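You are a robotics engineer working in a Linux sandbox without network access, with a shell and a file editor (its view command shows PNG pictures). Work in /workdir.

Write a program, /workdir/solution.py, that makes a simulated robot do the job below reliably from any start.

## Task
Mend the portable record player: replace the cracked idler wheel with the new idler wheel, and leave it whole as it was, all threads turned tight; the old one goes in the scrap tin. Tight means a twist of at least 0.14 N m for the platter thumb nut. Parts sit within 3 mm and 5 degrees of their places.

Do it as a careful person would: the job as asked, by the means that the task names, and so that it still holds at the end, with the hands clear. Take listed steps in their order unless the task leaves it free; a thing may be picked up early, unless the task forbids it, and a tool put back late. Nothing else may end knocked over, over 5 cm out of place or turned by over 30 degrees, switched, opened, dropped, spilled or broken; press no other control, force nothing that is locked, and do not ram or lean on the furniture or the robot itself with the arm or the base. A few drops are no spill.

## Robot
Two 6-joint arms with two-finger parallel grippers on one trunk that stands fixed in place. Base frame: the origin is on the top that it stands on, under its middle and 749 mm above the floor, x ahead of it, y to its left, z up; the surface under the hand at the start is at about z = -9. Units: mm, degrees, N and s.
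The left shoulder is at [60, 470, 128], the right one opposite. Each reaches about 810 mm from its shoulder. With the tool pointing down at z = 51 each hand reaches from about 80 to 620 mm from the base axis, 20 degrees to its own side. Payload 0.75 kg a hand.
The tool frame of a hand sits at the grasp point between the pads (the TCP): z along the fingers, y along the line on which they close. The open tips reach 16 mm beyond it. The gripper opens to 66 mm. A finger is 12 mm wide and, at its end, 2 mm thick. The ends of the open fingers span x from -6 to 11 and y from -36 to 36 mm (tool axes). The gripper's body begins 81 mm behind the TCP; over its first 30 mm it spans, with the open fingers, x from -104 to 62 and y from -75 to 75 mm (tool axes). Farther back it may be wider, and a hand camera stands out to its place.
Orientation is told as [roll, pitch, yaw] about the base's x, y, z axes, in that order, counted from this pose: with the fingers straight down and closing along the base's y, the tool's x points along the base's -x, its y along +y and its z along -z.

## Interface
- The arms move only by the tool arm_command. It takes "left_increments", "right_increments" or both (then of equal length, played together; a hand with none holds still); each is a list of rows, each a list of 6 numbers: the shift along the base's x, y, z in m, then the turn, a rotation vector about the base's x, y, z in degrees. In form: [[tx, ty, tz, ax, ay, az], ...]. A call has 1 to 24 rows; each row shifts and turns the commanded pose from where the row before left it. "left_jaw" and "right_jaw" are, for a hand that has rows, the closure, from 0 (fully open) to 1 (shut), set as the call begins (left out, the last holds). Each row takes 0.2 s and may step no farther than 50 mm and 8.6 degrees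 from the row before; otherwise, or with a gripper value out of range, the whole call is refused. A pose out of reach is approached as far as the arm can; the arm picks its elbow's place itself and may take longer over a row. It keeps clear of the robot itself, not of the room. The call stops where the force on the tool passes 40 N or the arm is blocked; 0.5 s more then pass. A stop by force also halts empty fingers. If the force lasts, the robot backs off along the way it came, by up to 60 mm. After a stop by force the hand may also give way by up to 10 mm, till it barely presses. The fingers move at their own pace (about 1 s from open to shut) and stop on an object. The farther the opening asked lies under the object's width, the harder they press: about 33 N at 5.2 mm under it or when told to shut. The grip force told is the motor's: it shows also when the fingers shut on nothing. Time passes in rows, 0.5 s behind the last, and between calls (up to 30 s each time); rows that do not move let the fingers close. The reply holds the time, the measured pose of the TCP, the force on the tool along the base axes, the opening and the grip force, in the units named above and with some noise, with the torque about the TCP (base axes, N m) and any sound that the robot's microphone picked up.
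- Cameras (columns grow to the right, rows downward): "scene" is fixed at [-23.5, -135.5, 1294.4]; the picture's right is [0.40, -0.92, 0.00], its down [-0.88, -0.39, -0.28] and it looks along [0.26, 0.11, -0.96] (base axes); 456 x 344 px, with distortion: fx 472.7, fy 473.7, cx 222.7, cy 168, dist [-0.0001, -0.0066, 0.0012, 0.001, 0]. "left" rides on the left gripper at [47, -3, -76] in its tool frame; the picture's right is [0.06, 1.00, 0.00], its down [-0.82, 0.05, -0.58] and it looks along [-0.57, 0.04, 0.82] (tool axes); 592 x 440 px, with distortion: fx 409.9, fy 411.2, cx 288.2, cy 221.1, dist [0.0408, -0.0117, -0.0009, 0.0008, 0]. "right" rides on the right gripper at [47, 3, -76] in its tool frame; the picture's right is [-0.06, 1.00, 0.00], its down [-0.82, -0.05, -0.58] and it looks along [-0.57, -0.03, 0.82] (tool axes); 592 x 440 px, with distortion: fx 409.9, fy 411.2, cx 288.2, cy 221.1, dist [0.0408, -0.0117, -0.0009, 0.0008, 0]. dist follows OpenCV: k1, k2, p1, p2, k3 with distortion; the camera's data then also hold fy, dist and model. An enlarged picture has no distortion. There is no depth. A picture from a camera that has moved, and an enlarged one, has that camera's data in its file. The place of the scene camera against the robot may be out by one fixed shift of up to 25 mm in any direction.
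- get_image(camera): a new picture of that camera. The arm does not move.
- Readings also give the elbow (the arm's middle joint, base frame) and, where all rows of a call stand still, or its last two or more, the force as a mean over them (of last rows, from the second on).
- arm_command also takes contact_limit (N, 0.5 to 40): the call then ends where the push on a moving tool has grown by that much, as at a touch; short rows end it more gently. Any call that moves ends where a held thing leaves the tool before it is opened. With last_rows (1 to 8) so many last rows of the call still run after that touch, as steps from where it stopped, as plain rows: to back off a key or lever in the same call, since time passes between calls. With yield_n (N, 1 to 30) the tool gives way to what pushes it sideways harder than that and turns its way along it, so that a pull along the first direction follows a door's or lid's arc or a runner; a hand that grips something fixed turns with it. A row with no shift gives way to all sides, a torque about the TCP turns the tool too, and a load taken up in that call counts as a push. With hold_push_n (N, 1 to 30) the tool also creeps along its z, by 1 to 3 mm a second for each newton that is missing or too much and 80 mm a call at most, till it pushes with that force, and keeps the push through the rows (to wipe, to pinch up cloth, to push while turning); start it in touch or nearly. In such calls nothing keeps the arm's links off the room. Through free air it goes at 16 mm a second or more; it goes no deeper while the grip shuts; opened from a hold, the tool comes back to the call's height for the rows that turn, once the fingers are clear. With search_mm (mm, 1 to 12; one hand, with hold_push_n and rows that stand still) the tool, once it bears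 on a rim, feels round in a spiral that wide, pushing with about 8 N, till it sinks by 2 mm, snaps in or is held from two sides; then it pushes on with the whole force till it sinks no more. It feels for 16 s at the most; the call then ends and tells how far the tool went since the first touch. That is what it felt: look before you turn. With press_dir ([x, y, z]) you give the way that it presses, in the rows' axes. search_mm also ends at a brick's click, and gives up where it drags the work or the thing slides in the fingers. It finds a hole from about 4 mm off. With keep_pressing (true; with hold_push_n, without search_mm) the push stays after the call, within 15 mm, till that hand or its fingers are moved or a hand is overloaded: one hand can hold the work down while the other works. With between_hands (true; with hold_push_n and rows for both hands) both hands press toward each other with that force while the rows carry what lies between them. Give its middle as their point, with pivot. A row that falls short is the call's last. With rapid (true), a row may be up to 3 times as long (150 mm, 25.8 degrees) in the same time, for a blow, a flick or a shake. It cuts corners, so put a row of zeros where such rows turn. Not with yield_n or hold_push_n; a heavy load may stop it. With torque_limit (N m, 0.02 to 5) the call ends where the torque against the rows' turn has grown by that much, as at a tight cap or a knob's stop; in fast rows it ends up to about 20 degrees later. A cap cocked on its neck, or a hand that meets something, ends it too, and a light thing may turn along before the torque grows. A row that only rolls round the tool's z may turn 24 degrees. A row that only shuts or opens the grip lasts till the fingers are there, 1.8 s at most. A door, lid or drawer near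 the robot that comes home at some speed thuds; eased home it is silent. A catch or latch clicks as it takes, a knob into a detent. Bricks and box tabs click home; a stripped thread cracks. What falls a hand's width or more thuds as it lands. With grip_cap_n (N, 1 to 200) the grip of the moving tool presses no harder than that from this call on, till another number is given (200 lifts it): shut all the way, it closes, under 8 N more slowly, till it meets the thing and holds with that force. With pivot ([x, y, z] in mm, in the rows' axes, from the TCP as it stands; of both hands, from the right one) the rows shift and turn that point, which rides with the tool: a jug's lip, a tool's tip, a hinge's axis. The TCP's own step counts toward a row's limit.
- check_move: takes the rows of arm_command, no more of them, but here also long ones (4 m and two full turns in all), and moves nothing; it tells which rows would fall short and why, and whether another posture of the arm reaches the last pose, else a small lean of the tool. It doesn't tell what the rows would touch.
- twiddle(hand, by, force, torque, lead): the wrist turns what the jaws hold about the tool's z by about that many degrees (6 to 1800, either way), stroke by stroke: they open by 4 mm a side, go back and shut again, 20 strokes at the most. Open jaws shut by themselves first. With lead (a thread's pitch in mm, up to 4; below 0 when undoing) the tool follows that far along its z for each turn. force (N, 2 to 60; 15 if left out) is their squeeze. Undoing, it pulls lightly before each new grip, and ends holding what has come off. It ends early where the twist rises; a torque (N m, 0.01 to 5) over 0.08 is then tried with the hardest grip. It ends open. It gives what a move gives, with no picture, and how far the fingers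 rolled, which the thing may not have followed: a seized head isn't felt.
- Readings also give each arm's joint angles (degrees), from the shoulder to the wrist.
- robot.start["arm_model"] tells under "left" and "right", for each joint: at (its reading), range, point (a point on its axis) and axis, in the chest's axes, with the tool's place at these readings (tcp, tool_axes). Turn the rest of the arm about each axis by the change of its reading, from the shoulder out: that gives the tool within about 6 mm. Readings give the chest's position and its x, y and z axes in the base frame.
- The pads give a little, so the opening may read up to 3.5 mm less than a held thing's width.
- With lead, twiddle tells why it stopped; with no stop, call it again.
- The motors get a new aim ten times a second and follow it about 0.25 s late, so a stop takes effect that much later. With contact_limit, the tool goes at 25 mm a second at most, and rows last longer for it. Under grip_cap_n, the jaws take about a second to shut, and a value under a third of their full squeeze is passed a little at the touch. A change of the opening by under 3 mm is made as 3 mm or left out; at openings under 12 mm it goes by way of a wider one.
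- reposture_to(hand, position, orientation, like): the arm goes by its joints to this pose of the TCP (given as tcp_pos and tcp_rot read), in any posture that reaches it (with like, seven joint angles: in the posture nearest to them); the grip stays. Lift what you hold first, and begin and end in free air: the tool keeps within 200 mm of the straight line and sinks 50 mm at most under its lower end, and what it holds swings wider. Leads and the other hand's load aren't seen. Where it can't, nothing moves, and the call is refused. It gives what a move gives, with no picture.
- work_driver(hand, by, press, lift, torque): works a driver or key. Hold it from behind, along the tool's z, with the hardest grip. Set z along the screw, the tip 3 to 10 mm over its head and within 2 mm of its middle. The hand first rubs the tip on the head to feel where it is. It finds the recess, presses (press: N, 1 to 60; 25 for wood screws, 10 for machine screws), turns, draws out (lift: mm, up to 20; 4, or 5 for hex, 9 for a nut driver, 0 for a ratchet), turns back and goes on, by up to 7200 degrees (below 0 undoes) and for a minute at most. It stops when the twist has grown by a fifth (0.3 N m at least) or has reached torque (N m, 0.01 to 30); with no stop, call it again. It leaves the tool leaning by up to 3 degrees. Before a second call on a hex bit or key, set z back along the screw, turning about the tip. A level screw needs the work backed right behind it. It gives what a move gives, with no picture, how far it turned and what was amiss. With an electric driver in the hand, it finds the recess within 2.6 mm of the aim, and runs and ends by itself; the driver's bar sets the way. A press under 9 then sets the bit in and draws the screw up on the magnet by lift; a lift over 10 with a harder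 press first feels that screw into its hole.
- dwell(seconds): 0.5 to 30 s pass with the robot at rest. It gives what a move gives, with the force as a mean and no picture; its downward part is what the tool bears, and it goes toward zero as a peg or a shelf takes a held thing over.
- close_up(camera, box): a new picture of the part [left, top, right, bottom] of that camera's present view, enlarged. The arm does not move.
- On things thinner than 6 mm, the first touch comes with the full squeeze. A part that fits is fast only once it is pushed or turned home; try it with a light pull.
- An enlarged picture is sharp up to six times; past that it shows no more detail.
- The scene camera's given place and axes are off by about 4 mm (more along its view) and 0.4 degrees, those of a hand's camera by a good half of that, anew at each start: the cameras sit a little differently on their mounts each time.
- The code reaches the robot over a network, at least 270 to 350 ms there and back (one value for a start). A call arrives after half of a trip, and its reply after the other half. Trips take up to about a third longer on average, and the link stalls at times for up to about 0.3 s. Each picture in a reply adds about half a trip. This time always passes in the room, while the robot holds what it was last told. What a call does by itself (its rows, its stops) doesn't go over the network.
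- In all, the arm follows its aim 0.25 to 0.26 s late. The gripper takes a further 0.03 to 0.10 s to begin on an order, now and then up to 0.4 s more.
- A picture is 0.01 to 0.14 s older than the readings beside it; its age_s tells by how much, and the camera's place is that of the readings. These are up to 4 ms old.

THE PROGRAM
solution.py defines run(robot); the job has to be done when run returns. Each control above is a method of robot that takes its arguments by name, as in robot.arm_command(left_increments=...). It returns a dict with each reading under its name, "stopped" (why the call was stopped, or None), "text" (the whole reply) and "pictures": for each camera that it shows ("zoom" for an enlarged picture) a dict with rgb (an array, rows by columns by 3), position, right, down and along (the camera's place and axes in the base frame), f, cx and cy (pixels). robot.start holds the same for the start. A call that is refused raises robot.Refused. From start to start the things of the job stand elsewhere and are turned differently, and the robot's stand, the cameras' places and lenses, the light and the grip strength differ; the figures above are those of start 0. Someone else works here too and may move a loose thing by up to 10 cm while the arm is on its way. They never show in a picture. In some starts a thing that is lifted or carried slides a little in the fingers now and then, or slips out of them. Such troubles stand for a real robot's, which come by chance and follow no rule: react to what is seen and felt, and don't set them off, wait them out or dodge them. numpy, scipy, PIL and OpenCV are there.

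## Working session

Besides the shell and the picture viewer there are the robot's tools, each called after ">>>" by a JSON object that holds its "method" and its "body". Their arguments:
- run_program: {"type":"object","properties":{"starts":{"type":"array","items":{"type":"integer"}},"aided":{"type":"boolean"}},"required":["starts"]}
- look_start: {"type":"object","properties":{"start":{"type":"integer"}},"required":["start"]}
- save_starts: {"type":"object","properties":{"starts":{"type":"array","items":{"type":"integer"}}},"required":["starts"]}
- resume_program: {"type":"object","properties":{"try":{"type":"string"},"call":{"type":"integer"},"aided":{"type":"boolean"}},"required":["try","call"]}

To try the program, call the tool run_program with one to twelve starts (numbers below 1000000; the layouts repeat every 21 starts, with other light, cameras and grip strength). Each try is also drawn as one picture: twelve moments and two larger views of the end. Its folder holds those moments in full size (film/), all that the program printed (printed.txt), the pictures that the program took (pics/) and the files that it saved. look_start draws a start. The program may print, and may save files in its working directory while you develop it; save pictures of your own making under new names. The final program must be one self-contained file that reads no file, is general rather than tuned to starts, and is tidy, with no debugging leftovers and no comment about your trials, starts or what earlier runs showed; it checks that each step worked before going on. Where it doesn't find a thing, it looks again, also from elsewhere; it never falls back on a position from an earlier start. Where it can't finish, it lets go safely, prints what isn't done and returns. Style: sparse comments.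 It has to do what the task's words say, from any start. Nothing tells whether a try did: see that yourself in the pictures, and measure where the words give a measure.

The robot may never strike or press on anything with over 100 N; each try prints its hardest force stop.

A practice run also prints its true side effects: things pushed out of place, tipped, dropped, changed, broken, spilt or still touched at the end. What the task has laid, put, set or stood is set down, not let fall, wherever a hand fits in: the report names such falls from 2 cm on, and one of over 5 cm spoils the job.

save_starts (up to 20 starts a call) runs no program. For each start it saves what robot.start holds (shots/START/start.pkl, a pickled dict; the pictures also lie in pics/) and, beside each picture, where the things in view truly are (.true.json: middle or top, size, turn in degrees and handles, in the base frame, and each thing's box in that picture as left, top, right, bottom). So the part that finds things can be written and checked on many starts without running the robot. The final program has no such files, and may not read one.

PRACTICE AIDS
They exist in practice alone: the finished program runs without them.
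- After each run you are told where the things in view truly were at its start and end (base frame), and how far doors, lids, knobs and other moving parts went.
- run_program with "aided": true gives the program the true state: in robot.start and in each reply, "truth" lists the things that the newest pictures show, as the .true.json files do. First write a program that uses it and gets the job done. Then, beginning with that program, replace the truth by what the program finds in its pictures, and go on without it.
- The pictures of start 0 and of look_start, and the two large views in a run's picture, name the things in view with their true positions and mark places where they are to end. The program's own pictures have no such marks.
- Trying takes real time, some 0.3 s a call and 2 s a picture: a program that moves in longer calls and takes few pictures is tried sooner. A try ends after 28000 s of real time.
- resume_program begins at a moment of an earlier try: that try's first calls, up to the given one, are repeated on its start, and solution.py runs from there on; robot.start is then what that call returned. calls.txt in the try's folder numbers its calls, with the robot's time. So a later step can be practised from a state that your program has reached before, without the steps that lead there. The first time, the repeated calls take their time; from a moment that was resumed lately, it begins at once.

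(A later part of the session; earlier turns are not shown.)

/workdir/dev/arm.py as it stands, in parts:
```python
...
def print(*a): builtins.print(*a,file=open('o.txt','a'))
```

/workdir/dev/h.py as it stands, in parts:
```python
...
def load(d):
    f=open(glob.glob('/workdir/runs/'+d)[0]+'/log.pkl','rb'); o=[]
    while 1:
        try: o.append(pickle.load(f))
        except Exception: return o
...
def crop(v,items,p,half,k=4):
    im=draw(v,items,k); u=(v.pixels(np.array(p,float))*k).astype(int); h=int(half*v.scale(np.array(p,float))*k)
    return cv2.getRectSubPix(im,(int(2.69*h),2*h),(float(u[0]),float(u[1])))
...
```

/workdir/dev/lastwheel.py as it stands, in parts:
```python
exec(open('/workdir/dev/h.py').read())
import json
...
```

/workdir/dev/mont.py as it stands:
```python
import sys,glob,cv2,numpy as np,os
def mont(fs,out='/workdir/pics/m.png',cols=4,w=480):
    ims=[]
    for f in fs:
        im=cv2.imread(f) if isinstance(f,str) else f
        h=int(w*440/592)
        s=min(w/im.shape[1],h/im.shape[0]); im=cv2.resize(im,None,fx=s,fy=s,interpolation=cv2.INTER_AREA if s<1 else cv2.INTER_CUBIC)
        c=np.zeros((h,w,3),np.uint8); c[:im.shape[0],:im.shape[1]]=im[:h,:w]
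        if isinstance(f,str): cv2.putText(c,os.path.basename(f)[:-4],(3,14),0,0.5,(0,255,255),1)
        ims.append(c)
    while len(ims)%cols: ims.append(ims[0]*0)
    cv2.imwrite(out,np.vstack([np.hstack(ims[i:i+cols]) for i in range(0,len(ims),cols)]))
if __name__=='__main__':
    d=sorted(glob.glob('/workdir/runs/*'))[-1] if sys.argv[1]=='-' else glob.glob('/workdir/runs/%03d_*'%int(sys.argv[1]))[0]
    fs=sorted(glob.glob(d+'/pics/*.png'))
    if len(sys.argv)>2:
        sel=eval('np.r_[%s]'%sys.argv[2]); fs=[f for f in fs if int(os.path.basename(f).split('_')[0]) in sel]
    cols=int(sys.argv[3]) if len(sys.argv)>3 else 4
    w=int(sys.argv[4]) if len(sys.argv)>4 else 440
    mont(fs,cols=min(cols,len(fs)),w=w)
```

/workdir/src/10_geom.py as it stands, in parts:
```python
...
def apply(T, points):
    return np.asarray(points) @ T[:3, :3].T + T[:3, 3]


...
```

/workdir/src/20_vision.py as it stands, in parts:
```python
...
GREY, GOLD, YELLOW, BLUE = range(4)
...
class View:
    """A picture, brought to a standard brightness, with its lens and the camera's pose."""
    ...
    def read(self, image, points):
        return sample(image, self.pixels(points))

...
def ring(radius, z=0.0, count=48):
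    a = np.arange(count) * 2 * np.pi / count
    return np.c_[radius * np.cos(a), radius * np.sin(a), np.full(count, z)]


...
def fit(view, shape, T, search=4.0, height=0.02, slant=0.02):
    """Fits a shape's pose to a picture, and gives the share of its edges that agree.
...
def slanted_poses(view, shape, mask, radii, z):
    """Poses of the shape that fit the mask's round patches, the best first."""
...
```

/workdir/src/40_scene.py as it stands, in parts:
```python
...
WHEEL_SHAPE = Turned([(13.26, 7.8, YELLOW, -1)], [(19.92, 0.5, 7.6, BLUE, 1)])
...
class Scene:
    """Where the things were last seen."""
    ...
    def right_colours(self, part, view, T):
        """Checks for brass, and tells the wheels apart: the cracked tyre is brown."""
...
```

```bash
cd /workdir && sed -n 960,1538p solution.py
```

```text
            if T is not None:
                views = [close_look(part.middle(T), swing, 34.0) for swing in (70, -70, 0)]
                T = scene.spot(part, views, T)
            if T is not None:
                part.T = T
                scene.follow(part, views[-1])
                return views[-1]
        raise Trouble(f"the {part.name} was not found")

    def beside_player(self):
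        return apply(self.scene.player, [CASE[1, 0] + 140, 0, 0])

    def locate_tin(self):
        scene = self.scene
        for view in self.overviews(self.beside_player() if scene.tin is None else scene.tin[:3, 3]):
            share = scene.spot_tin(view)
            if 0.25 < share < 0.85:
                self.use(self.nearest(scene.tin[:3, 3]))
                share = scene.spot_tin(self.look_at(scene.tin[:3, 3], 170))
            if share > 0.45:
                return
        raise Trouble("the scrap tin was not found")

    def locate_works(self, arm):
        """Places the open player as this arm sees it, and gives the picture."""
        self.use(arm)
        for distance, swing in ((70, 0), (90, 40), (90, -40), (160, 0)):
            middle = apply(self.scene.player, CAPSTAN * [0.5, 0.5, 1] + UP * 10)
            view = self.look_at(middle, distance, swing, sight=27.0)
            if self.scene.spot_works(view):
                return view
        raise Trouble("the spindle was not found")

    def find_platter(self):
        """Finds the platter roughly, before the arms are calibrated."""
        def views():
            for arm in self.arms:
                yield arm.look()
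            for x, y in ((350, 50), (350, -150), (350, 250), (250, 0), (450, 0), (350, -350)):
                self.use(self.nearest([x, y]))
                yield self.look_at(np.array([x, y, SEAT]), 170)

        for view in views():
            T = mounted_platter(view)
            if T is not None:
                return T[:3, 3]
        raise Trouble("the record player was not found")

    def survey(self):
        """Calibrates both arms on the platter and places the player."""
        centre = self.find_platter()
        sightings, tips, views = {}, {}, []
        for arm in sorted(self.arms, key=lambda arm: -apart(arm.shoulder, centre)):
            self.use(arm)
            sightings[arm], taken = [], []
            far = apart(arm.shoulder, centre) > 600
            for distance, swing, lean in ((165, 0, 0), (110, 70, 8), (120, 0, 22), (110, -70, 8), (75, 0, 0)):
                view = self.look_at(centre + UP * 16, distance if taken else 165, swing / (1 + far), lean, 28.0)
                T = mounted_platter(view, centre)
                if T is not None:
                    sightings[arm].append((arm.q, inverse(view.T) @ T))
                    taken.append(view)
                    views.append((arm, arm.q, view))
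                    centre = calibrate(sightings, tips, centre)
            if len(taken) < 4:
                raise Trouble("the platter was lost from sight")
            view = copy.deepcopy(view)
            view.layers, view.T = np.max([each.layers for each in taken], 0), arm.mount
            view.free[:] = 1
            T, share = fit(view, Fingertips(arm.reading("opening")), pose(), 3.0, 4.0)
            if share > 0.6:
                tips[arm] = apply(inverse(arm.mount) @ T, [0, 0, TIP])
        centre = calibrate(sightings, tips, centre)
        for arm, q, view in views:
            view.T = arm.forward(q + arm.offset)[0] @ arm.mount
        self.scene.platter.T = pose(centre)
        self.scene.spot_case([view for _, _, view in views], centre)
        self.scene.nut.T = pose(self.scene.on_spindle(NUT_SEAT))


# ---------------------------------------------------------------- handling

LEANS = range(-35, 36, 5)
ASKEW = 12.0


class Handler(Looker):
    """Takes and sets down parts with whichever arm suits."""

    def __init__(self, robot):
        super().__init__(robot)
        self.bench = None

    def stance(self, arm, part, T, lean):
        """The cost and the tool axes of the best way to hold the part at T with this lean."""
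        best = np.inf, None
        for swing in sorted(range(-110, 111, 10), key=abs):
            R = aim(arm.bearing(T[:3, 3]) + swing, lean)
            grasp = part.grasp(T, R)
            _, across, along = T[:3, 2] @ R
            stretch = arm.stretch(shifted(grasp, UP * (part.pinch + 30)))
            cost = (0.05 * abs(swing) + 0.5 * np.degrees(np.arccos(np.clip(-along, -1, 1)))
                    + 200 * max(0, abs(across) - 0.1) + 0.4 * max(0, stretch - REACH + 35))
            if max(stretch, arm.stretch(grasp)) > REACH - 2 or arm.cramped(grasp):
                cost += 1000
            elif cost < best[0]:
                cost += 3 * max(0, 20 - np.degrees(arm.joints_for(grasp)[4]))
                points, *failed = (apply(each, hand(part.gape)) for each in (grasp, *part.failed_grasps))
                cost += 40 * sum(np.abs(other - points).max() < 45 for other in failed)
                for margin, penalty in ((13, 3), (9, 6), (6.5, 10), (4, 30), (2, 100), (0, 200)):
                    if cost > best[0] or self.scene.clearance(points, margin, part) > -4:
                        break
                    cost += penalty
            best = min(best, (cost, R), key=lambda option: option[0])
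        return best

    def plan(self, part, place):
        """The cost, the arm and the lean of the best way to carry the part to the place."""
        return min(((self.stance(arm, part, part.T, lean)[0] + self.stance(arm, part, pose(place), lean)[0], arm, lean)
                    for arm in self.arms for lean in LEANS), key=lambda option: option[0])

    def deck_spot(self, part, arms):
        """A free place on the deck that the arms reach well. The nut stays clear of the platter's place."""
        scene = self.scene
        low, high = CASE + np.array([[1], [-1]]) * (part.radius + 18)
        spots = apply(scene.player, grid(np.arange(low[0], high[0], 5), np.arange(low[1], high[1], 5), [DECK]))
        spots = spots[~near(spots, scene.on_spindle(0), part.radius + (90 if part is scene.nut else 40))]
        spots = sorted(spots, key=lambda spot: max(apart(arm.shoulder, spot) for arm in arms))
        for margin, spot in itertools.product((24, 14, 4), spots):
            if scene.clearance(spot + part.outline(), margin, part) > -1:
                return spot
        raise Trouble(f"there is no room for the {part.name}")

    def find_bench(self):
        """Picks a bare place for the platter beside the player."""
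        scene, platter = self.scene, self.scene.platter
        edge = CASE[0, 0] - platter.radius - 18
        spots = apply(scene.player, grid(edge - np.arange(0, 60, 10), np.arange(-120, 121, 10), [0]))
        self.use(self.nearest(spots.mean(0)))
        views = [self.look_at(spots.mean(0), 210, swing, sight=30.0) for swing in (-30, 30)]
        points = spots[:, None] + platter.outline() * 1.2
        seen = sum(view.sees(points) * 1 for view in views)
        bare = sum(view.sees(points) * view.beige(points) * 1 for view in views)
        taken = np.where(seen, 1 - bare / np.maximum(seen, 1), 0.2).mean(1)
        if taken.min() > 0.35:
            raise Trouble("there is no room for the platter")
        self.bench = spots[np.argmin(taken + np.linalg.norm(spots - platter.place, axis=1) / 400)]

    def reach_for(self, part, R):
        """Puts the open fingers round the part."""
        arm = self.arm
        hover = shifted(part.grasp(part.T, R), UP * 30)
        self.travel(hover)
        arm.jaws(part.gape)
        if not self.scene.follow(part, self.look()):
            raise Trouble(f"the {part.name} is no longer where it was")
        point = part.grasp(part.T, R)[:3, 3]
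        arm.settle(point + UP * 20, 1.5)
        if arm.lower(point + UP * 3, 4.5) > 3.5:
            raise Trouble(f"the fingers met something above the {part.name}")
        if arm.lower(point) > 0.7:
            arm.relax()
        else:
            arm.settle(point, 0.5 if part is self.scene.nut else 1.0)

    def grip(self, part, force=200):
        if all(abs(self.arm.jaws(0, force) - part.width) > 2.8 for _ in range(2)):
            raise Trouble(f"the fingers missed the {part.name}")

    def see_hold(self, height, slant):
        """Measures how the held part sits in the fingers."""
        arm, part = self.arm, self.held
        view = arm.look()
        for angle in np.radians([0, 8, -8, 16, -16, 26, -26]):
            guess = arm.pose @ pose(UP * TIP, turn([0, angle, 0])) @ pose(-UP * TIP) @ self.hold
            T, share = fit(view, part.shape, guess, 5.0, *((8.0, 6.0) if angle else (height, slant)))
            if share > 0.5:
                self.hold = inverse(arm.pose) @ T
                return
        raise Askew(f"the {part.name} does not sit well in the fingers")

    def pick(self, part, arm, lean):
        self.use(arm)
        R = self.stance(arm, part, part.T, lean)[1]
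        part.failed_grasps.append(part.grasp(part.T, R))
        self.reach_for(part, R)
        self.grip(part)
        self.held, self.hold = part, inverse(arm.pose) @ part.T
        self.see_hold(0.2, 0.5)
        arm.load = part.load
        self.draw_clear()
        arm.rise(16 + 1.6 * part.pinch)
        part.failed_grasps.clear()

    def draw_clear(self):
        """Slides the held part away from anything tall that it could catch under."""
        part = self.held
        rim = apply(part.T, ring(part.radius, part.height, 24))
        for shift in np.vstack([np.zeros(3), *(ring(distance, count=12) for distance in (5, 10, 16, 24))]):
            if self.scene.clearance(rim + shift, 3.0, part) > -11:
                if shift.any():
                    self.arm.move(shifted(self.arm.pose, shift + UP * 2), step=4.0)
                return

    def foot(self, R):
        """The way from a tool with the axes R to where the held part would rest."""
        T = pose(R=R) @ self.hold
        if tilt(T) < ASKEW:
            return T[:3, 3]
        return np.r_[self.held.middle(T)[:2], apply(T, self.held.outline())[:, 2].min()]

    def carrying(self, place, R):
        """The tool's pose, near the axes R, that holds the part at the place, level if it can."""
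        if tilt(pose(R=R) @ self.hold) < ASKEW:
            R = tipping(R @ self.hold[:3, 2]).T @ R
        return pose(place - self.foot(R), R)

    def hover(self, place, R=None):
        """Brings the held part over the place and checks how it is held."""
        if R is None:
            lean = np.clip(np.degrees(np.arctan2(-self.hold[0, 2], -self.hold[2, 2])), LEANS[0], LEANS[-1])
            R = self.stance(self.arm, self.held, pose(self.scene.ground(place, self.held)), lean)[1]
        self.travel(self.carrying(place + UP * 15, R))
        self.see_hold(3.0, 4.0)
        self.arm.move(self.carrying(place + UP * 8, R), step=8.0)

    def sink(self, place, entry=0.0, slack=3.0):
        """Lowers the held part from entry above the place till it bears; gives its height over the place."""
        arm = self.arm
        point = place - self.foot(arm.pose[:3, :3])
        if arm.tcp[2] < point[2] + entry + 3:
            arm.rise(point[2] + entry + 7 - arm.tcp[2])
        if entry:
            arm.settle(point + UP * (entry + 3), 0.4)
        left = arm.lower(point - UP * (slack + 0.7)) - slack - 0.7
        arm.relax()
        if left < -slack:
            raise Trouble(f"nothing bore the {self.held.name}")
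        return left

    def release(self):
        arm, part = self.arm, self.held
        part.T, self.held, arm.load = arm.pose @ self.hold, None, 0.0
        arm.jaws(part.gape)
        arm.rise(30)

    def set_down(self, place):
        self.hover(place)
        if self.sink(place, slack=13.0) > 6:
            raise Trouble(f"something lies under the {self.held.name}")
        self.release()

    def set_aside(self):
        """Sets the held part down out of the way, however it sits in the fingers."""
        place = self.bench if self.held is self.scene.platter else self.deck_spot(self.held, [self.arm])
        with contextlib.suppress(Askew):
            self.hover(place)
        self.sink(place, slack=13.0)
        self.release()

    def slip_on(self, place, entry):
        """Slips the held part over a pin, feeling round for it if need be."""
        above = place + UP * max(entry, self.scene.heights(place, self.held) - place[2])
        for offset in spiral(2.0):
            self.hover(above + offset)
            left = self.sink(place + offset, entry, 4.0)
            if left < 3:
                return self.release()
            self.arm.rise(entry + 7 - left)
        raise Trouble(f"the {self.held.name} did not go on")

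    def find_upright(self, part, arm=None):
        """Finds the part. If it has tumbled, sets it aside as nearly upright as the hand can, till it stands."""
        for _ in range(6):
            self.locate(part, arm)
            if tilt(part.T) < ASKEW:
                return
            ways = itertools.product(self.arms, LEANS)
            self.pick(part, *min(ways, key=lambda way: self.stance(way[0], part, part.T, way[1])[0]))
            self.set_aside()
        raise Trouble(f"the {part.name} does not stand upright")

    def prepare(self, part, place):
        """Finds the part and gives an arm and a lean that carry it to the place.

        Where no arm reaches both well, one first sets it on the deck for the other.
        """
        self.find_upright(part, self.plan(part, place)[1])
        cost, arm, lean = self.plan(part, place)
        if cost > 33 and part is not self.scene.platter and self.nearest(part.place) is not self.nearest(place):
            spot = self.deck_spot(part, self.arms)
            if apart(spot, part.place) > 20:
                self.pick(part, *self.plan(part, spot)[1:])
                self.set_down(spot)
                cost, arm, lean = self.plan(part, place)
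        if cost > 1000:
            raise Trouble(f"the {part.name} is out of reach")
        return arm, lean

    def recover(self):
        """Gets the hand free and empty after a step has failed."""
        arm, part = self.arm, self.held
        arm.relax()
        if part and arm.jaws(0) > part.width / 2:
            height = arm.tcp[2]
            for _ in range(2):
                with contextlib.suppress(Trouble):
                    arm.rise(12)
                if arm.tcp[2] > height + 5:
                    return self.set_aside()
            arm.relax()
            return self.release()
        if part:
            part.T = pose(self.scene.ground(arm.tcp, part))
        self.held, arm.load = None, 0.0
        if arm.reading("grip_force") > 3:
            arm.jaws(min(arm.reading("opening") + 12, OPEN))
        arm.rise(30)


def spiral(radius, count=9):
    return [turn(UP * 2.4 * k) @ [radius * k / (count - 1), 0, 0] for k in range(count)]


# ---------------------------------------------------------------- the job

STROKE = 150.0
TIGHT = 0.14


class Repair(Handler):
    """The steps of the job. Each starts from what it sees, so it can be tried again."""

    def find_spares(self):
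        self.locate(self.scene.new)
        self.locate_tin()

    def loosen_grip(self):
        """Opens the fingers just off the nut, so that they cannot sink past the platter's hub."""
        self.arm.relax()
        self.arm.jaws(self.scene.nut.gape)

    def regrip_nut(self, angle, force=200):
        """Takes the nut on the spindle anew, with the wrist rolled to the angle."""
        arm, nut = self.arm, self.scene.nut
        if abs(arm.reading("opening") - nut.gape) > 3:
            self.loosen_grip()
        arm.roll_to(angle)
        point = np.r_[nut.place[:2], self.scene.level + NUT_SEAT + 5.5 + TIP]
        for _ in range(3):
            if apart(arm.tcp, point) > 1.6 or abs(arm.tcp[2] - point[2]) > 2.5:
                arm.move(pose(point + UP * 10, tipping(-arm.pose[:3, 2]).T @ arm.pose[:3, :3]), step=8.0)
                arm.lower(point + UP * 0.5, 3.0)
        self.grip(nut, force)

    def turn_nut(self, angle):
        """Turns the gripped nut till the wrist is at the angle, and tells whether it then lifts off."""
        arm, height = self.arm, self.arm.tcp[2]
        arm.roll_to(angle, 15.0)
        for gain in (2.5, 4.5, 7.0):
            if arm.tcp[2] < height + 7:
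                arm.tug()
            if arm.tcp[2] < height + gain:
                return False
        return True

    def stroke(self, angle):
        """Gives the nut a stroke that ends at the angle, and takes it along if it comes off."""
        self.regrip_nut(-angle)
        reach = self.arm.tcp[2] - self.scene.level - THREAD_START
        if self.turn_nut(angle):
            self.held, self.hold = self.scene.nut, pose(UP * reach, DOWN)
            self.arm.rise(12)

    def nut_is_on(self):
        nut = self.scene.nut
        return apart(nut.place, self.scene.on_spindle(0)) < 6 and tilt(nut.T) < ASKEW

    def unscrew(self):
        nut = self.scene.nut
        self.reach_for(nut, aim(self.arm.bearing(nut.place)))
        for _ in range(16):
            self.stroke(STROKE)
            if self.held:
                return self.set_aside()
        raise Trouble("the thumb nut did not come off")

    def take_nut_off(self):
        self.find_upright(self.scene.nut)
        if self.nut_is_on():
            self.unscrew()
        self.clear_nut_away()

    def clear_nut_away(self):
        scene, nut = self.scene, self.scene.nut
        self.find_upright(nut)
        if np.any(near(np.array([scene.on_spindle(0), self.bench]), nut.place, scene.platter.radius + nut.radius + 4)):
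            spot = self.deck_spot(nut, [self.nearest(nut.place)])
            self.pick(nut, *self.plan(nut, spot)[1:])
            self.set_down(spot)

    def take_platter_off(self):
        scene, platter = self.scene, self.scene.platter
        arm, lean = self.prepare(platter, self.bench)
        if platter.place[2] > scene.level + 10:
            self.pick(platter, arm, lean)
            self.set_down(self.bench)

    def find_old_wheel(self):
        scene = self.scene
        self.locate_works(self.nearest(scene.on_spindle(0)))
        scene.old.T = pose(apply(scene.player, POST))

    def lay_in_tin(self):
        scene = self.scene
        self.hover(scene.tin[:3, 3] + UP * TIN_RIM)
        if not scene.tin_is_there(self.look()) or self.sink(scene.tin[:3, 3] + UP * TIN_FLOOR, slack=13.0) > 8:
            raise Trouble("the scrap tin is no longer where it was")
        self.release()

    def scrap_old_wheel(self):
        scene, old = self.scene, self.scene.old
        self.locate_tin()
        if apart(old.place, scene.tin[:3, 3]) < 100 and scene.lies_in_tin(old, self.locate(old)):
            return
        self.pick(old, *self.prepare(old, scene.tin[:3, 3] + UP * TIN_FLOOR))
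        self.lay_in_tin()
        if not scene.lies_in_tin(old, self.locate(old)):
            raise Trouble("the cracked wheel is not in the tin")

    def new_wheel_is_on(self):
        new = self.scene.new
        return np.linalg.norm(new.place - apply(self.scene.player, POST)) < 2.2 and tilt(new.T) < 4

    def fit_new_wheel(self):
        scene, new = self.scene, self.scene.new
        arm, lean = self.prepare(new, apply(scene.player, POST))
        self.locate_works(arm)
        if not self.new_wheel_is_on():
            self.pick(new, arm, lean)
            away = unit((POST - CAPSTAN) * [1, 1, 0])
            self.slip_on(apply(scene.player, POST + 0.4 * away), 10.0)
            self.locate(new, arm)
            self.locate_works(arm)
        if not self.new_wheel_is_on():
            raise Trouble("the new wheel does not sit on its post")

    def platter_is_on(self):
        platter = self.scene.platter
        return np.linalg.norm(platter.place - self.scene.on_spindle(SEAT)) < 2.5 and tilt(platter.T) < 3

    def put_platter_back(self):
        scene, platter = self.scene, self.scene.platter
        self.clear_nut_away()
        arm, lean = self.prepare(platter, scene.on_spindle(SEAT))
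        if not self.platter_is_on():
            if apart(platter.place, scene.on_spindle(0)) > 150:
                self.locate_works(arm)
            self.pick(platter, arm, lean)
            self.slip_on(scene.on_spindle(SEAT), 29.0)
            self.locate(platter, arm)
        if not self.platter_is_on():
            raise Trouble("the platter does not sit on its spindle")

    def start_nut(self):
        """Sets the held nut on the spindle and turns it till the thread holds it."""
        arm, scene, nut = self.arm, self.scene, self.scene.nut
        place = scene.on_spindle(THREAD_START)
        for offset in spiral(2.0):
            self.hover(scene.on_spindle(SPINDLE_TOP), aim(arm.bearing(place) + STROKE - 10))
            if self.sink(place + offset, SPINDLE_TOP - THREAD_START, 4.0) < 2.5:
                nut.T, self.held = pose(place), None
                if not self.turn_nut(-STROKE):
                    return
                self.held = nut
            arm.rise(12)
        raise Trouble("the thumb nut did not take the thread")

    def run_nut_down(self):
        """Turns the nut with a light grip till it resists."""
        for _ in range(14):
            self.regrip_nut(STROKE, 13)
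            try:
                self.arm.roll_to(-STROKE, 13.0, torque_limit=0.08)
            except Stopped:
                return
        raise Trouble("the thumb nut turns without end")

    def tighten_nut(self):
        """Twists the nut well past tight, less the wrist's friction, and tells whether it held."""
        arm = self.arm
        self.loosen_grip()
        arm.roll_to(40)
        friction = np.mean([arm.twist(angle) for angle in (38, 36, 34, 32)])
        self.regrip_nut(30)
        angle, twists = arm.roll, [0.0]
        while angle > -30:
            angle -= 1.0 if twists[-1] > TIGHT / 2 else 2.0
            twists.append(arm.twist(angle) - friction)
            twist = sum(twists[-3:]) / 3
            if twist > 1.7 * TIGHT or min(twists[-12:]) > 1.15 * TIGHT:
                print(f"The thumb nut holds a twist of {twist:.2f} N m.")
                return True
        return False

    def put_nut_back(self):
        scene, nut = self.scene, self.scene.nut
        spindle = scene.on_spindle(NUT_SEAT)
        arm = self.nearest(spindle)
        self.find_upright(nut, arm)
        if self.stance(arm, nut, nut.T, 0)[0] > 200:
            spot = self.deck_spot(nut, self.arms)
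            self.pick(nut, *self.plan(nut, spot)[1:])
            self.set_down(spot)
        self.locate(scene.platter, arm)
        if apart(scene.platter.place, spindle) > 1.5:
            scene.player[:2, 3] = scene.platter.place[:2]
        if self.nut_is_on():
            self.reach_for(nut, aim(arm.bearing(spindle)))
            self.stroke(-STROKE)
        else:
            self.pick(nut, arm, 0)
        if self.held:
            self.start_nut()
        for _ in range(10):
            self.run_nut_down()
            if self.tighten_nut():
                break
        else:
            raise Trouble("the thumb nut did not get tight")
        self.loosen_grip()
        arm.rise(30)
        view = self.look_at(spindle, 60, sight=40.0)
        nut.T = pose(scene.on_spindle(NUT_SEAT))
        seen = scene.follow(scene.platter, view) and scene.follow(nut, view)
        if not seen or apart(nut.place, scene.platter.place) > 2:
            raise Trouble("the thumb nut is not down on the platter")

    def attempt(self, step, tries=6):
        for failures in range(tries + 1):
            try:
                if failures:
                    self.recover()
                if failures < tries:
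                    step()
                    return True
            except Trouble as trouble:
                print(f"Trouble: {trouble}.")
        return False

    def withdraw(self):
        if self.held:
            self.set_aside()
        for arm in self.arms:
            self.use(arm)

    def steps(self):
        return [(self.survey, "find the record player"),
                (self.find_bench, "find room for the platter"),
                (self.find_spares, "find the new wheel and the scrap tin"),
                (self.take_nut_off, "take the thumb nut off"),
                (self.take_platter_off, "lift the platter off"),
                (self.find_old_wheel, "find the cracked wheel"),
                (self.scrap_old_wheel, "put the cracked wheel in the scrap tin"),
                (self.fit_new_wheel, "fit the new wheel"),
                (self.put_platter_back, "put the platter back"),
                (self.put_nut_back, "screw the thumb nut on tight")]


def run(robot):
    repair = Repair(robot)
    steps = repair.steps()
    while steps and repair.attempt(steps[0][0]):
        steps.pop(0)
    repair.attempt(repair.withdraw)
    if steps:
        print("Not done: " + "; ".join(words for _, words in steps) + ".")
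    else:
        print("The idler wheel is replaced and the thumb nut is tight.")
```

```bash
cd /workdir && d=$(ls -d runs/042_*166); ls $d | head -20; cat $d/printed.txt; ls $d/pics | grep png | sort -n | tr '\n' ' '; cat dev/h.py | head -60
```

```text
calls.txt
film
film.png
pics
printed.txt
solution.py
Trouble: the platter is no longer where it was.
The thumb nut holds a twist of 0.24 N m.
The idler wheel is replaced and the thumb nut is tight.
000_left.png 000_right.png 000_scene.png 003_left.png 008_left.png 011_left.png 013_left.png 016_left.png 018_left.png 023_right.png 026_right.png 028_right.png 031_right.png 034_right.png 039_left.png 042_left.png 047_right.png 050_right.png 053_right.png 055_right.png 058_right.png 060_right.png 064_right.png 165_right.png 179_right.png 184_left.png 187_left.png 197_left.png 202_left.png 219_right.png 221_right.png 223_right.png 227_right.png 238_right.png 244_right.png 246_right.png 269_right.png 271_right.png 275_right.png 279_right.png 289_right.png 295_right.png 315_right.png 317_right.png 319_right.png 324_left.png 326_left.png 330_left.png 336_right.png 341_left.png 344_left.png 347_left.png 349_left.png 351_left.png 354_left.png 367_left.png 371_left.png 404_left.png 409_right.png 411_right.png 414_right.png 428_right.png 433_right.png 589_right.png import pickle,glob,os,sys
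sys.path.insert(0,'/workdir/dev')
from mont import mont
for f in sorted(glob.glob('/workdir/src/[0-8]*.py')): exec(compile(open(f).read(),f,'exec'))
np.set_printoptions(precision=2,suppress=True,linewidth=200)
def load(d):
    f=open(glob.glob('/workdir/runs/'+d)[0]+'/log.pkl','rb'); o=[]
    while 1:
        try: o.append(pickle.load(f))
        except Exception: return o
def draw(v,items,k=2):
    im=cv2.resize(np.clip(v.rgb*(0.6+0.4*v.free[...,None])+[0,0,40]*(1-v.free[...,None]),0,255).astype(np.uint8)[:,:,::-1],None,fx=k,fy=k,interpolation=cv2.INTER_CUBIC)
    for sh,T in items:
        P=sh if isinstance(sh,np.ndarray) else sh.edges(apply(inverse(T),v.T[:3,3]))[:,:3]
        for p in v.pixels(apply(T,P)): cv2.circle(im,tuple(np.clip(((p+.5)*k-.5)*16,-1e6,1e6).astype(int)),20,(0,255,0),-1,cv2.LINE_AA,4)
    return im
def views(d):
    f=open(sorted(glob.glob('/workdir/runs/'+d))[-1]+'/views.pkl','rb'); o=[]
    while 1:
        try: x=pickle.load(f)
        except Exception: return o
        v=View(dict(rgb=x['rgb'],f=1,cx=0,cy=0,right=[1,0,0],down=[0,1,0],along=[0,0,1],position=[0,0,0]))
        v.raw=x.pop('rgb'); v.__dict__.update(x); v.free=v.free.astype(np.float32); o.append(v)
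def crop(v,items,p,half,k=4):
    im=draw(v,items,k); u=(v.pixels(np.array(p,float))*k).astype(int); h=int(half*v.scale(np.array(p,float))*k)
    return cv2.getRectSubPix(im,(int(2.69*h),2*h),(float(u[0]),float(u[1])))
def job(path):
    import types
    class U(pickle.Unpickler):
        def persistent_load(s,o): return None
        def find_class(s,m,n): return globals()[n] if n in globals() and not m.startswith(('numpy','scipy')) else super().find_class(m,n)
    return U(open('/workdir/runs/'+path+'.pkl','rb')).load()
def qs(d):
    f=open('/workdir/runs/'+d+'/q.pkl','rb'); o=[]
    while 1:
        try: o.append(pickle.load(f))
        except Exception: return o
Part.failed_grasps=[]; Turned.rough=.2
```

>>> {"method": "run_program", "body": {"starts": [172,173,174,175,176,177,178,179,180,181]}}

```text
start 172: the program ran to its end; ended at 872 s after 500 calls; force stops 0; side effects: none; picture: runs/043_start172/film.png
truly, at the start (base frame, mm): portable record player middle [342.0, 110.0, 56.0], turned -74.0 degrees; new idler wheel middle [289.0, -181.0, 14.0], turned -89.0 degrees; turntable platter middle [340.0, 145.0, 85.0], turned -74.0 degrees; platter thumb nut middle [340.0, 145.0, 108.0], turned -74.0 degrees; phono scrap top [425.0, -217.0, 6.0], turned -88.0 degrees; record player project board middle [342.0, 61.0, 4.0], turned -88.0 degrees; scrap tin middle [425.0, -217.0, 13.0], turned -88.0 degrees; record player leaflet middle [636.0, 20.0, 126.0], turned -90.0 degrees
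truly, at the end (base frame, mm): portable record player middle [342.0, 111.0, 56.0], turned -74.0 degrees; turntable platter middle [339.0, 146.0, 85.0], turned -74.0 degrees; platter thumb nut middle [340.0, 147.0, 108.0], turned 153.0 degrees; cracked idler wheel middle [428.0, -214.0, 10.0], turned 144.0 degrees; phono scrap top [426.0, -217.0, 6.0], turned -88.0 degrees; scrap tin middle [426.0, -217.0, 13.0], turned -88.0 degrees; record player project board middle [342.0, 61.0, 4.0], turned -88.0 degrees
The thumb nut holds a twist of 0.24 N m.
The idler wheel is replaced and the thumb nut is tight.

start 173: the program ran to its end; ended at 849 s after 504 calls; force stops 0; side effects: none; picture: runs/043_start173/film.png
truly, at the start (base frame, mm): portable record player middle [342.0, 78.0, 54.0], turned -77.0 degrees; new idler wheel middle [299.0, -257.0, 12.0], turned -92.0 degrees; turntable platter middle [342.0, 114.0, 83.0], turned -77.0 degrees; platter thumb nut middle [342.0, 114.0, 106.0], turned -77.0 degrees; phono scrap top [433.0, -299.0, 4.0], turned -91.0 degrees; record player project board middle [363.0, -18.0, 2.0], turned -91.0 degrees; scrap tin middle [433.0, -299.0, 11.0], turned -91.0 degrees; record player leaflet middle [633.0, -22.0, 124.0], turned -91.0 degrees
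truly, at the end (base frame, mm): portable record player middle [342.0, 78.0, 54.0], turned -77.0 degrees; turntable platter middle [342.0, 113.0, 83.0], turned -78.0 degrees; platter thumb nut middle [342.0, 114.0, 106.0], turned 126.0 degrees; cracked idler wheel middle [440.0, -294.0, 8.0], turned 151.0 degrees; phono scrap top [433.0, -299.0, 4.0], turned -91.0 degrees; scrap tin middle [433.0, -299.0, 11.0], turned -91.0 degrees
The thumb nut holds a twist of 0.25 N m.
The idler wheel is replaced and the thumb nut is tight.

start 174: the program ran to its end; ended at 871 s after 549 calls; force stops 0; side effects: none; picture: runs/043_start174/film.png
truly, at the start (base frame, mm): portable record player middle [364.0, 41.0, 57.0], turned -87.0 degrees; new idler wheel middle [332.0, -235.0, 15.0], turned -87.0 degrees; turntable platter middle [370.0, 76.0, 86.0], turned -87.0 degrees; platter thumb nut middle [370.0, 76.0, 109.0], turned -87.0 degrees; phono scrap top [441.0, -219.0, 7.0], turned 104.0 degrees; scrap tin middle [441.0, -219.0, 14.0], turned 104.0 degrees; record player project board middle [376.0, 8.0, 5.0], turned -86.0 degrees; record player leaflet middle [651.0, 31.0, 126.0], turned -86.0 degrees
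truly, at the end (base frame, mm): portable record player middle [364.0, 41.0, 57.0], turned -87.0 degrees; turntable platter middle [371.0, 76.0, 86.0], turned 26.0 degrees; platter thumb nut middle [370.0, 77.0, 109.0], turned 135.0 degrees; cracked idler wheel middle [444.0, -216.0, 11.0], turned 171.0 degrees; phono scrap top [442.0, -219.0, 7.0], turned 104.0 degrees; scrap tin middle [442.0, -219.0, 14.0], turned 104.0 degrees
The thumb nut holds a twist of 0.24 N m.
The idler wheel is replaced and the thumb nut is tight.

start 175: the program ran to its end; ended at 802 s after 492 calls; force stops 0; side effects: none; picture: runs/043_start175/film.png
truly, at the start (base frame, mm): portable record player middle [314.0, 133.0, 61.0], turned -86.0 degrees; new idler wheel middle [284.0, -247.0, 19.0], turned -91.0 degrees; turntable platter middle [320.0, 169.0, 90.0], turned -86.0 degrees; platter thumb nut middle [320.0, 169.0, 113.0], turned -86.0 degrees; phono scrap top [420.0, -286.0, 11.0], turned -89.0 degrees; record player project board middle [342.0, -7.0, 9.0], turned -89.0 degrees; scrap tin middle [420.0, -286.0, 18.0], turned -89.0 degrees; record player leaflet middle [612.0, -4.0, 130.0], turned -89.0 degrees
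truly, at the end (base frame, mm): portable record player middle [314.0, 133.0, 61.0], turned -86.0 degrees; turntable platter middle [319.0, 169.0, 90.0], turned -85.0 degrees; platter thumb nut middle [320.0, 169.0, 113.0], turned 144.0 degrees; cracked idler wheel middle [426.0, -285.0, 15.0], turned 144.0 degrees; phono scrap top [420.0, -287.0, 11.0], turned -89.0 degrees; scrap tin middle [420.0, -287.0, 18.0], turned -89.0 degrees
The thumb nut holds a twist of 0.25 N m.
The idler wheel is replaced and the thumb nut is tight.

start 176: the program ran to its end; ended at 941 s after 540 calls; force stops 0; side effects: none; picture: runs/043_start176/film.png
truly, at the start (base frame, mm): portable record player middle [354.0, -10.0, 59.0], turned -112.0 degrees; new idler wheel middle [291.0, -245.0, 17.0], turned -94.0 degrees; turntable platter middle [374.0, 20.0, 88.0], turned -112.0 degrees; platter thumb nut middle [374.0, 20.0, 111.0], turned -112.0 degrees; phono scrap top [283.0, -340.0, 9.0], turned -91.0 degrees; scrap tin middle [283.0, -340.0, 16.0], turned -91.0 degrees; record player leaflet middle [642.0, -51.0, 129.0], turned -94.0 degrees; record player project board middle [362.0, -8.0, 7.0], turned -93.0 degrees
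truly, at the end (base frame, mm): portable record player middle [354.0, -9.0, 59.0], turned -112.0 degrees; turntable platter middle [374.0, 20.0, 88.0], turned -85.0 degrees; platter thumb nut middle [374.0, 20.0, 111.0], turned 120.0 degrees; cracked idler wheel middle [285.0, -339.0, 13.0], turned 163.0 degrees; phono scrap top [283.0, -340.0, 9.0], turned -91.0 degrees; scrap tin middle [283.0, -340.0, 16.0], turned -91.0 degrees
The thumb nut holds a twist of 0.25 N m.
The idler wheel is replaced and the thumb nut is tight.

start 177: the program ran to its end; ended at 809 s after 490 calls; force stops 0; side effects: none; picture: runs/043_start177/film.png
truly, at the start (base frame, mm): portable record player middle [373.0, -91.0, 59.0], turned -84.0 degrees; new idler wheel middle [289.0, -297.0, 17.0], turned -96.0 degrees; turntable platter middle [378.0, -56.0, 88.0], turned -84.0 degrees; platter thumb nut middle [378.0, -56.0, 111.0], turned -84.0 degrees; phono scrap top [420.0, -348.0, 9.0], turned -95.0 degrees; scrap tin middle [420.0, -348.0, 16.0], turned -95.0 degrees; record player project board middle [369.0, -63.0, 7.0], turned -95.0 degrees; record player leaflet middle [648.0, -132.0, 129.0], turned -95.0 degrees
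truly, at the end (base frame, mm): portable record player middle [373.0, -92.0, 59.0], turned -84.0 degrees; turntable platter middle [378.0, -56.0, 88.0], turned -86.0 degrees; platter thumb nut middle [378.0, -56.0, 111.0], turned 122.0 degrees; cracked idler wheel middle [425.0, -347.0, 13.0], turned -84.0 degrees; phono scrap top [420.0, -348.0, 9.0], turned -95.0 degrees; scrap tin middle [420.0, -348.0, 16.0], turned -95.0 degrees; record player project board middle [369.0, -63.0, 7.0], turned -95.0 degrees; record player leaflet middle [648.0, -132.0, 129.0], turned -95.0 degrees
The thumb nut holds a twist of 0.24 N m.
The idler wheel is replaced and the thumb nut is tight.

start 178: the program ran to its end; ended at 873 s after 497 calls; force stops 0; side effects: none; picture: runs/043_start178/film.png
truly, at the start (base frame, mm): portable record player middle [356.0, -40.0, 53.0], turned -81.0 degrees; new idler wheel middle [314.0, -231.0, 11.0], turned -89.0 degrees; turntable platter middle [358.0, -4.0, 82.0], turned -81.0 degrees; platter thumb nut middle [358.0, -4.0, 105.0], turned -81.0 degrees; phono scrap top [451.0, -266.0, 3.0], turned -88.0 degrees; scrap tin middle [451.0, -266.0, 10.0], turned -88.0 degrees; record player project board middle [365.0, 11.0, 1.0], turned -88.0 degrees
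truly, at the end (base frame, mm): portable record player middle [356.0, -40.0, 53.0], turned -81.0 degrees; turntable platter middle [358.0, -4.0, 82.0], turned -93.0 degrees; platter thumb nut middle [358.0, -4.0, 105.0], turned 132.0 degrees; cracked idler wheel middle [457.0, -261.0, 7.0], turned -75.0 degrees; phono scrap top [450.0, -266.0, 3.0], turned -88.0 degrees; scrap tin middle [450.0, -266.0, 10.0], turned -88.0 degrees
The thumb nut holds a twist of 0.25 N m.
The idler wheel is replaced and the thumb nut is tight.

start 179: the program ran to its end; ended at 918 s after 537 calls; force stops 0; side effects: none; picture: runs/043_start179/film.png
truly, at the start (base frame, mm): portable record player middle [338.0, 71.0, 58.0], turned -66.0 degrees; new idler wheel middle [311.0, -300.0, 16.0], turned -85.0 degrees; turntable platter middle [331.0, 106.0, 87.0], turned -66.0 degrees; platter thumb nut middle [331.0, 106.0, 109.0], turned -66.0 degrees; phono scrap top [281.0, -196.0, 8.0], turned 34.0 degrees; scrap tin middle [281.0, -196.0, 15.0], turned 34.0 degrees; record player project board middle [345.0, -55.0, 6.0], turned -84.0 degrees; record player leaflet middle [620.0, 38.0, 127.0], turned -85.0 degrees
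truly, at the end (base frame, mm): portable record player middle [338.0, 71.0, 58.0], turned -67.0 degrees; turntable platter middle [331.0, 106.0, 87.0], turned -53.0 degrees; platter thumb nut middle [331.0, 106.0, 109.0], turned 149.0 degrees; cracked idler wheel middle [285.0, -193.0, 12.0], turned -137.0 degrees; phono scrap top [282.0, -196.0, 8.0], turned 34.0 degrees; scrap tin middle [282.0, -196.0, 15.0], turned 34.0 degrees; record player project board middle [345.0, -55.0, 6.0], turned -84.0 degrees
Trouble: the left hand was stopped: stopped in row 6 (left hand): the held thing left the tool; the commanded pose is now the measured one.
The thumb nut holds a twist of 0.25 N m.
The idler wheel is replaced and the thumb nut is tight.

start 180: the program ran to its end; ended at 876 s after 525 calls; force stops 0; side effects: none; picture: runs/043_start180/film.png
truly, at the start (base frame, mm): portable record player middle [359.0, 123.0, 63.0], turned -73.0 degrees; new idler wheel middle [299.0, -232.0, 21.0], turned -90.0 degrees; turntable platter middle [356.0, 159.0, 92.0], turned -73.0 degrees; platter thumb nut middle [356.0, 159.0, 115.0], turned -73.0 degrees; phono scrap top [434.0, -269.0, 13.0], turned -89.0 degrees; record player project board middle [354.0, 9.0, 11.0], turned -89.0 degrees; scrap tin middle [434.0, -269.0, 20.0], turned -89.0 degrees; record player leaflet middle [648.0, -46.0, 133.0], turned -90.0 degrees
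truly, at the end (base frame, mm): portable record player middle [359.0, 123.0, 63.0], turned -73.0 degrees; turntable platter middle [356.0, 159.0, 92.0], turned -74.0 degrees; platter thumb nut middle [356.0, 159.0, 115.0], turned 114.0 degrees; cracked idler wheel middle [439.0, -266.0, 17.0], turned 139.0 degrees; phono scrap top [434.0, -269.0, 13.0], turned -89.0 degrees; scrap tin middle [434.0, -269.0, 20.0], turned -89.0 degrees
The thumb nut holds a twist of 0.24 N m.
The idler wheel is replaced and the thumb nut is tight.

start 181: the program ran to its end; ended at 446 s after 237 calls; force stops 0; side effects: none; picture: runs/043_start181/film.png
truly, at the start (base frame, mm): portable record player middle [359.0, 21.0, 59.0], turned -75.0 degrees; new idler wheel middle [297.0, -245.0, 17.0], turned -94.0 degrees; turntable platter middle [358.0, 57.0, 88.0], turned -75.0 degrees; platter thumb nut middle [358.0, 57.0, 111.0], turned -75.0 degrees; phono scrap top [430.0, -291.0, 9.0], turned -93.0 degrees; scrap tin middle [430.0, -291.0, 16.0], turned -93.0 degrees; record player project board middle [369.0, -8.0, 7.0], turned -93.0 degrees; record player leaflet middle [651.0, 24.0, 129.0], turned -92.0 degrees
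truly, at the end (base frame, mm): portable record player middle [359.0, 21.0, 59.0], turned -75.0 degrees; new idler wheel middle [297.0, -245.0, 17.0], turned -94.0 degrees; turntable platter middle [358.0, 57.0, 88.0], turned -75.0 degrees; platter thumb nut middle [358.0, 57.0, 111.0], turned -75.0 degrees; phono scrap top [430.0, -291.0, 9.0], turned -93.0 degrees; scrap tin middle [430.0, -291.0, 16.0], turned -93.0 degrees
Trouble: the new wheel was not found.
Trouble: the new wheel was not found.
Trouble: the new wheel was not found.
Trouble: the new wheel was not found.
Trouble: the new wheel was not found.
Trouble: the new wheel was not found.
Not done: find the new wheel and the scrap tin; take the thumb nut off; lift the platter off; find the cracked wheel; put the cracked wheel in the scrap tin; fit the new wheel; put the platter back; screw the thumb nut on tight.
```

```bash
cd /workdir; d=runs/043_start181; ls $d/pics | grep png | sort -n | head -40 | tr '\n' ' '; cat dev/mont.py; cat > /tmp/a.py <<'E'
exec(open('/workdir/dev/h.py').read())
fs=sorted(glob.glob('/workdir/runs/043_start181/pics/*.png'),key=lambda f:int(os.path.basename(f).split('_')[0]))
ims=[]
for f in fs[:3]+fs[13:22]:
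    im=cv2.imread(f); cv2.putText(im,os.path.basename(f),(5,22),0,.7,(0,0,255),2); ims.append(cv2.resize(im,(390,290)))
mont(ims,cols=4,w=390)
E
python3 /tmp/a.py
```

```text
000_left.png 000_right.png 000_scene.png 003_left.png 008_right.png 011_right.png 013_right.png 016_right.png 018_right.png 023_left.png 026_left.png 028_left.png 031_left.png 033_left.png 036_left.png 038_left.png 043_right.png 046_right.png 048_right.png 051_right.png 054_right.png 056_right.png 059_right.png 061_right.png 067_left.png 070_left.png 072_left.png 075_left.png 077_left.png 080_left.png 087_right.png 089_right.png 092_right.png 094_right.png 097_right.png 099_right.png 102_right.png 104_right.png 109_left.png 111_left.png import sys,glob,cv2,numpy as np,os
def mont(fs,out='/workdir/pics/m.png',cols=4,w=480):
    ims=[]
    for f in fs:
        im=cv2.imread(f) if isinstance(f,str) else f
        h=int(w*440/592)
        s=min(w/im.shape[1],h/im.shape[0]); im=cv2.resize(im,None,fx=s,fy=s,interpolation=cv2.INTER_AREA if s<1 else cv2.INTER_CUBIC)
        c=np.zeros((h,w,3),np.uint8); c[:im.shape[0],:im.shape[1]]=im[:h,:w]
        if isinstance(f,str): cv2.putText(c,os.path.basename(f)[:-4],(3,14),0,0.5,(0,255,255),1)
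        ims.append(c)
    while len(ims)%cols: ims.append(ims[0]*0)
    cv2.imwrite(out,np.vstack([np.hstack(ims[i:i+cols]) for i in range(0,len(ims),cols)]))
if __name__=='__main__':
    d=sorted(glob.glob('/workdir/runs/*'))[-1] if sys.argv[1]=='-' else glob.glob('/workdir/runs/%03d_*'%int(sys.argv[1]))[0]
    fs=sorted(glob.glob(d+'/pics/*.png'))
    if len(sys.argv)>2:
        sel=eval('np.r_[%s]'%sys.argv[2]); fs=[f for f in fs if int(os.path.basename(f).split('_')[0]) in sel]
    cols=int(sys.argv[3]) if len(sys.argv)>3 else 4
    w=int(sys.argv[4]) if len(sys.argv)>4 else 440
    mont(fs,cols=min(cols,len(fs)),w=w)
```

View /workdir/pics/m.png

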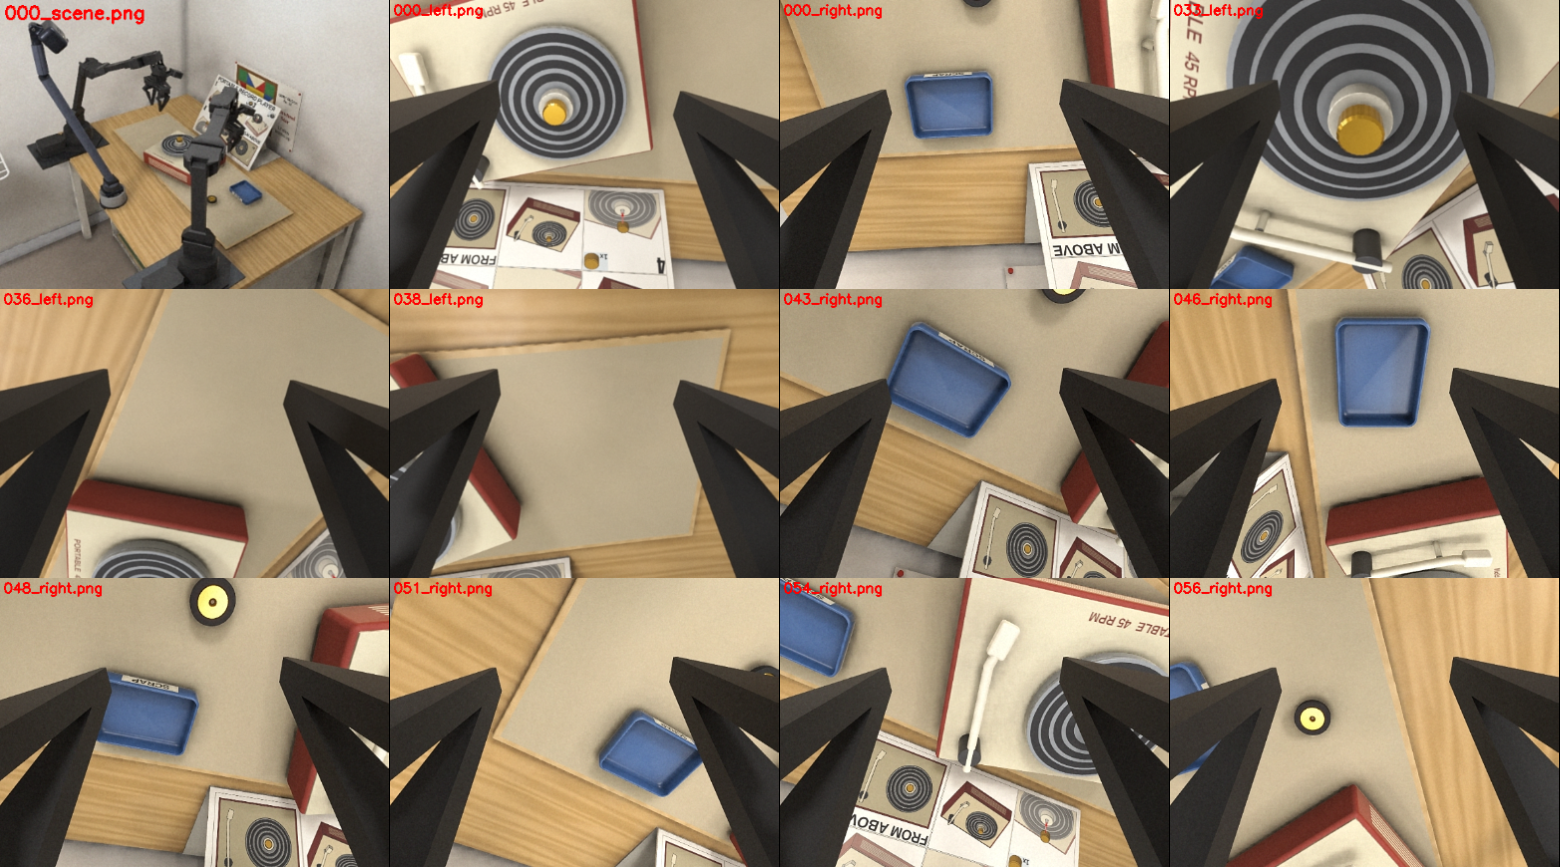

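```bash
cd /workdir && cat > /tmp/a.py <<'E'
exec(open('/workdir/dev/h.py').read())
import json
sc=Scene()
fs=sorted(glob.glob('/workdir/runs/043_start181/pics/*right.png'),key=lambda f:int(os.path.basename(f).split('_')[0]))
ims=[]
for f in fs[:24]:
    raw=cv2.imread(f)[:,:,::-1]
    v=View(dict(json.load(open(f[:-3]+'json')),rgb=raw)); brass=v.layers[...,YELLOW]>.55*v.layers[...,GREY]+40
    R=[fit(v,WHEEL_SHAPE,T,4,10,20) for T in slanted_poses(v,WHEEL_SHAPE,brass,[13.3],8)[:3]]
    R=[r for r in R if r[1]>.5]
    if R:
        T,s=max(R,key=lambda r:r[1])
        c=lambda im,r:np.median(v.read(np.float32(im),apply(T,ring(r,7.5))),0)
        print(os.path.basename(f),T[:3,3],round(s,2),'brass',c(v.rgb,9),'raw',c(raw,9),'tyre',c(v.rgb,17),sc.right_colours(sc.new,v,T))
        ims.append(crop(v,[],T[:3,3],40,2))
mont(ims,cols=4,w=390)
E
python3 /tmp/a.py; ls dev src; ls runs | wc -l; du -sh runs
```

```text
dev:
a1.py
a2.pkl
a2.py
a3.py
a4.py
a5.py
a6.py
a7.py
a8.py
after.sh
arm.py
b1.py
b2.py
b3.py
b4.py
b5.py
base.py
brief.sh
drop.py
e1.py
e2.py
e3.py
e4.py
e5.py
ed.py
f1.py
f2.py
f3.py
f4.py
f5.py
g1.py
g2.py
g3.pkl
g3.py
g4.py
g5.py
g6.py
g7.py
g8.py
g9.py
h.py
holds.py
lastwheel.py
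meas.py
mk.sh
mont.py
sum.sh
tools.py
torque.py
torque2.py
toss.py
tr.py
vis.py
vw.py
x1.py
x2.py
x3.py
x4.py
x5.py
x6.py
x7.py
x8.py
x9.py

src:
10_geom.py
20_vision.py
30_arm.py
40_scene.py
50_hands.py
60_job.py
90_run.py
154
11G	runsTraceback (most recent call last):
  File "/tmp/a.py", line 16, in <module>
    mont(ims,cols=4,w=390)
    ~~~~^^^^^^^^^^^^^^^^^^
  File "/workdir/dev/mont.py", line 12, in mont
    cv2.imwrite(out,np.vstack([np.hstack(ims[i:i+cols]) for i in range(0,len(ims),cols)]))
                    ~~~~~~~~~^^^^^^^^^^^^^^^^^^^^^^^^^^^^^^^^^^^^^^^^^^^^^^^^^^^^^^^^^^^^
    return _nx.concatenate(arrs, 0, dtype=dtype, casting=casting)
           ~~~~~~~~~~~~~~~^^^^^^^^^^^^^^^^^^^^^^^^^^^^^^^^^^^^^^^
ValueError: need at least one array to concatenate
```

View /workdir/pics/m.png

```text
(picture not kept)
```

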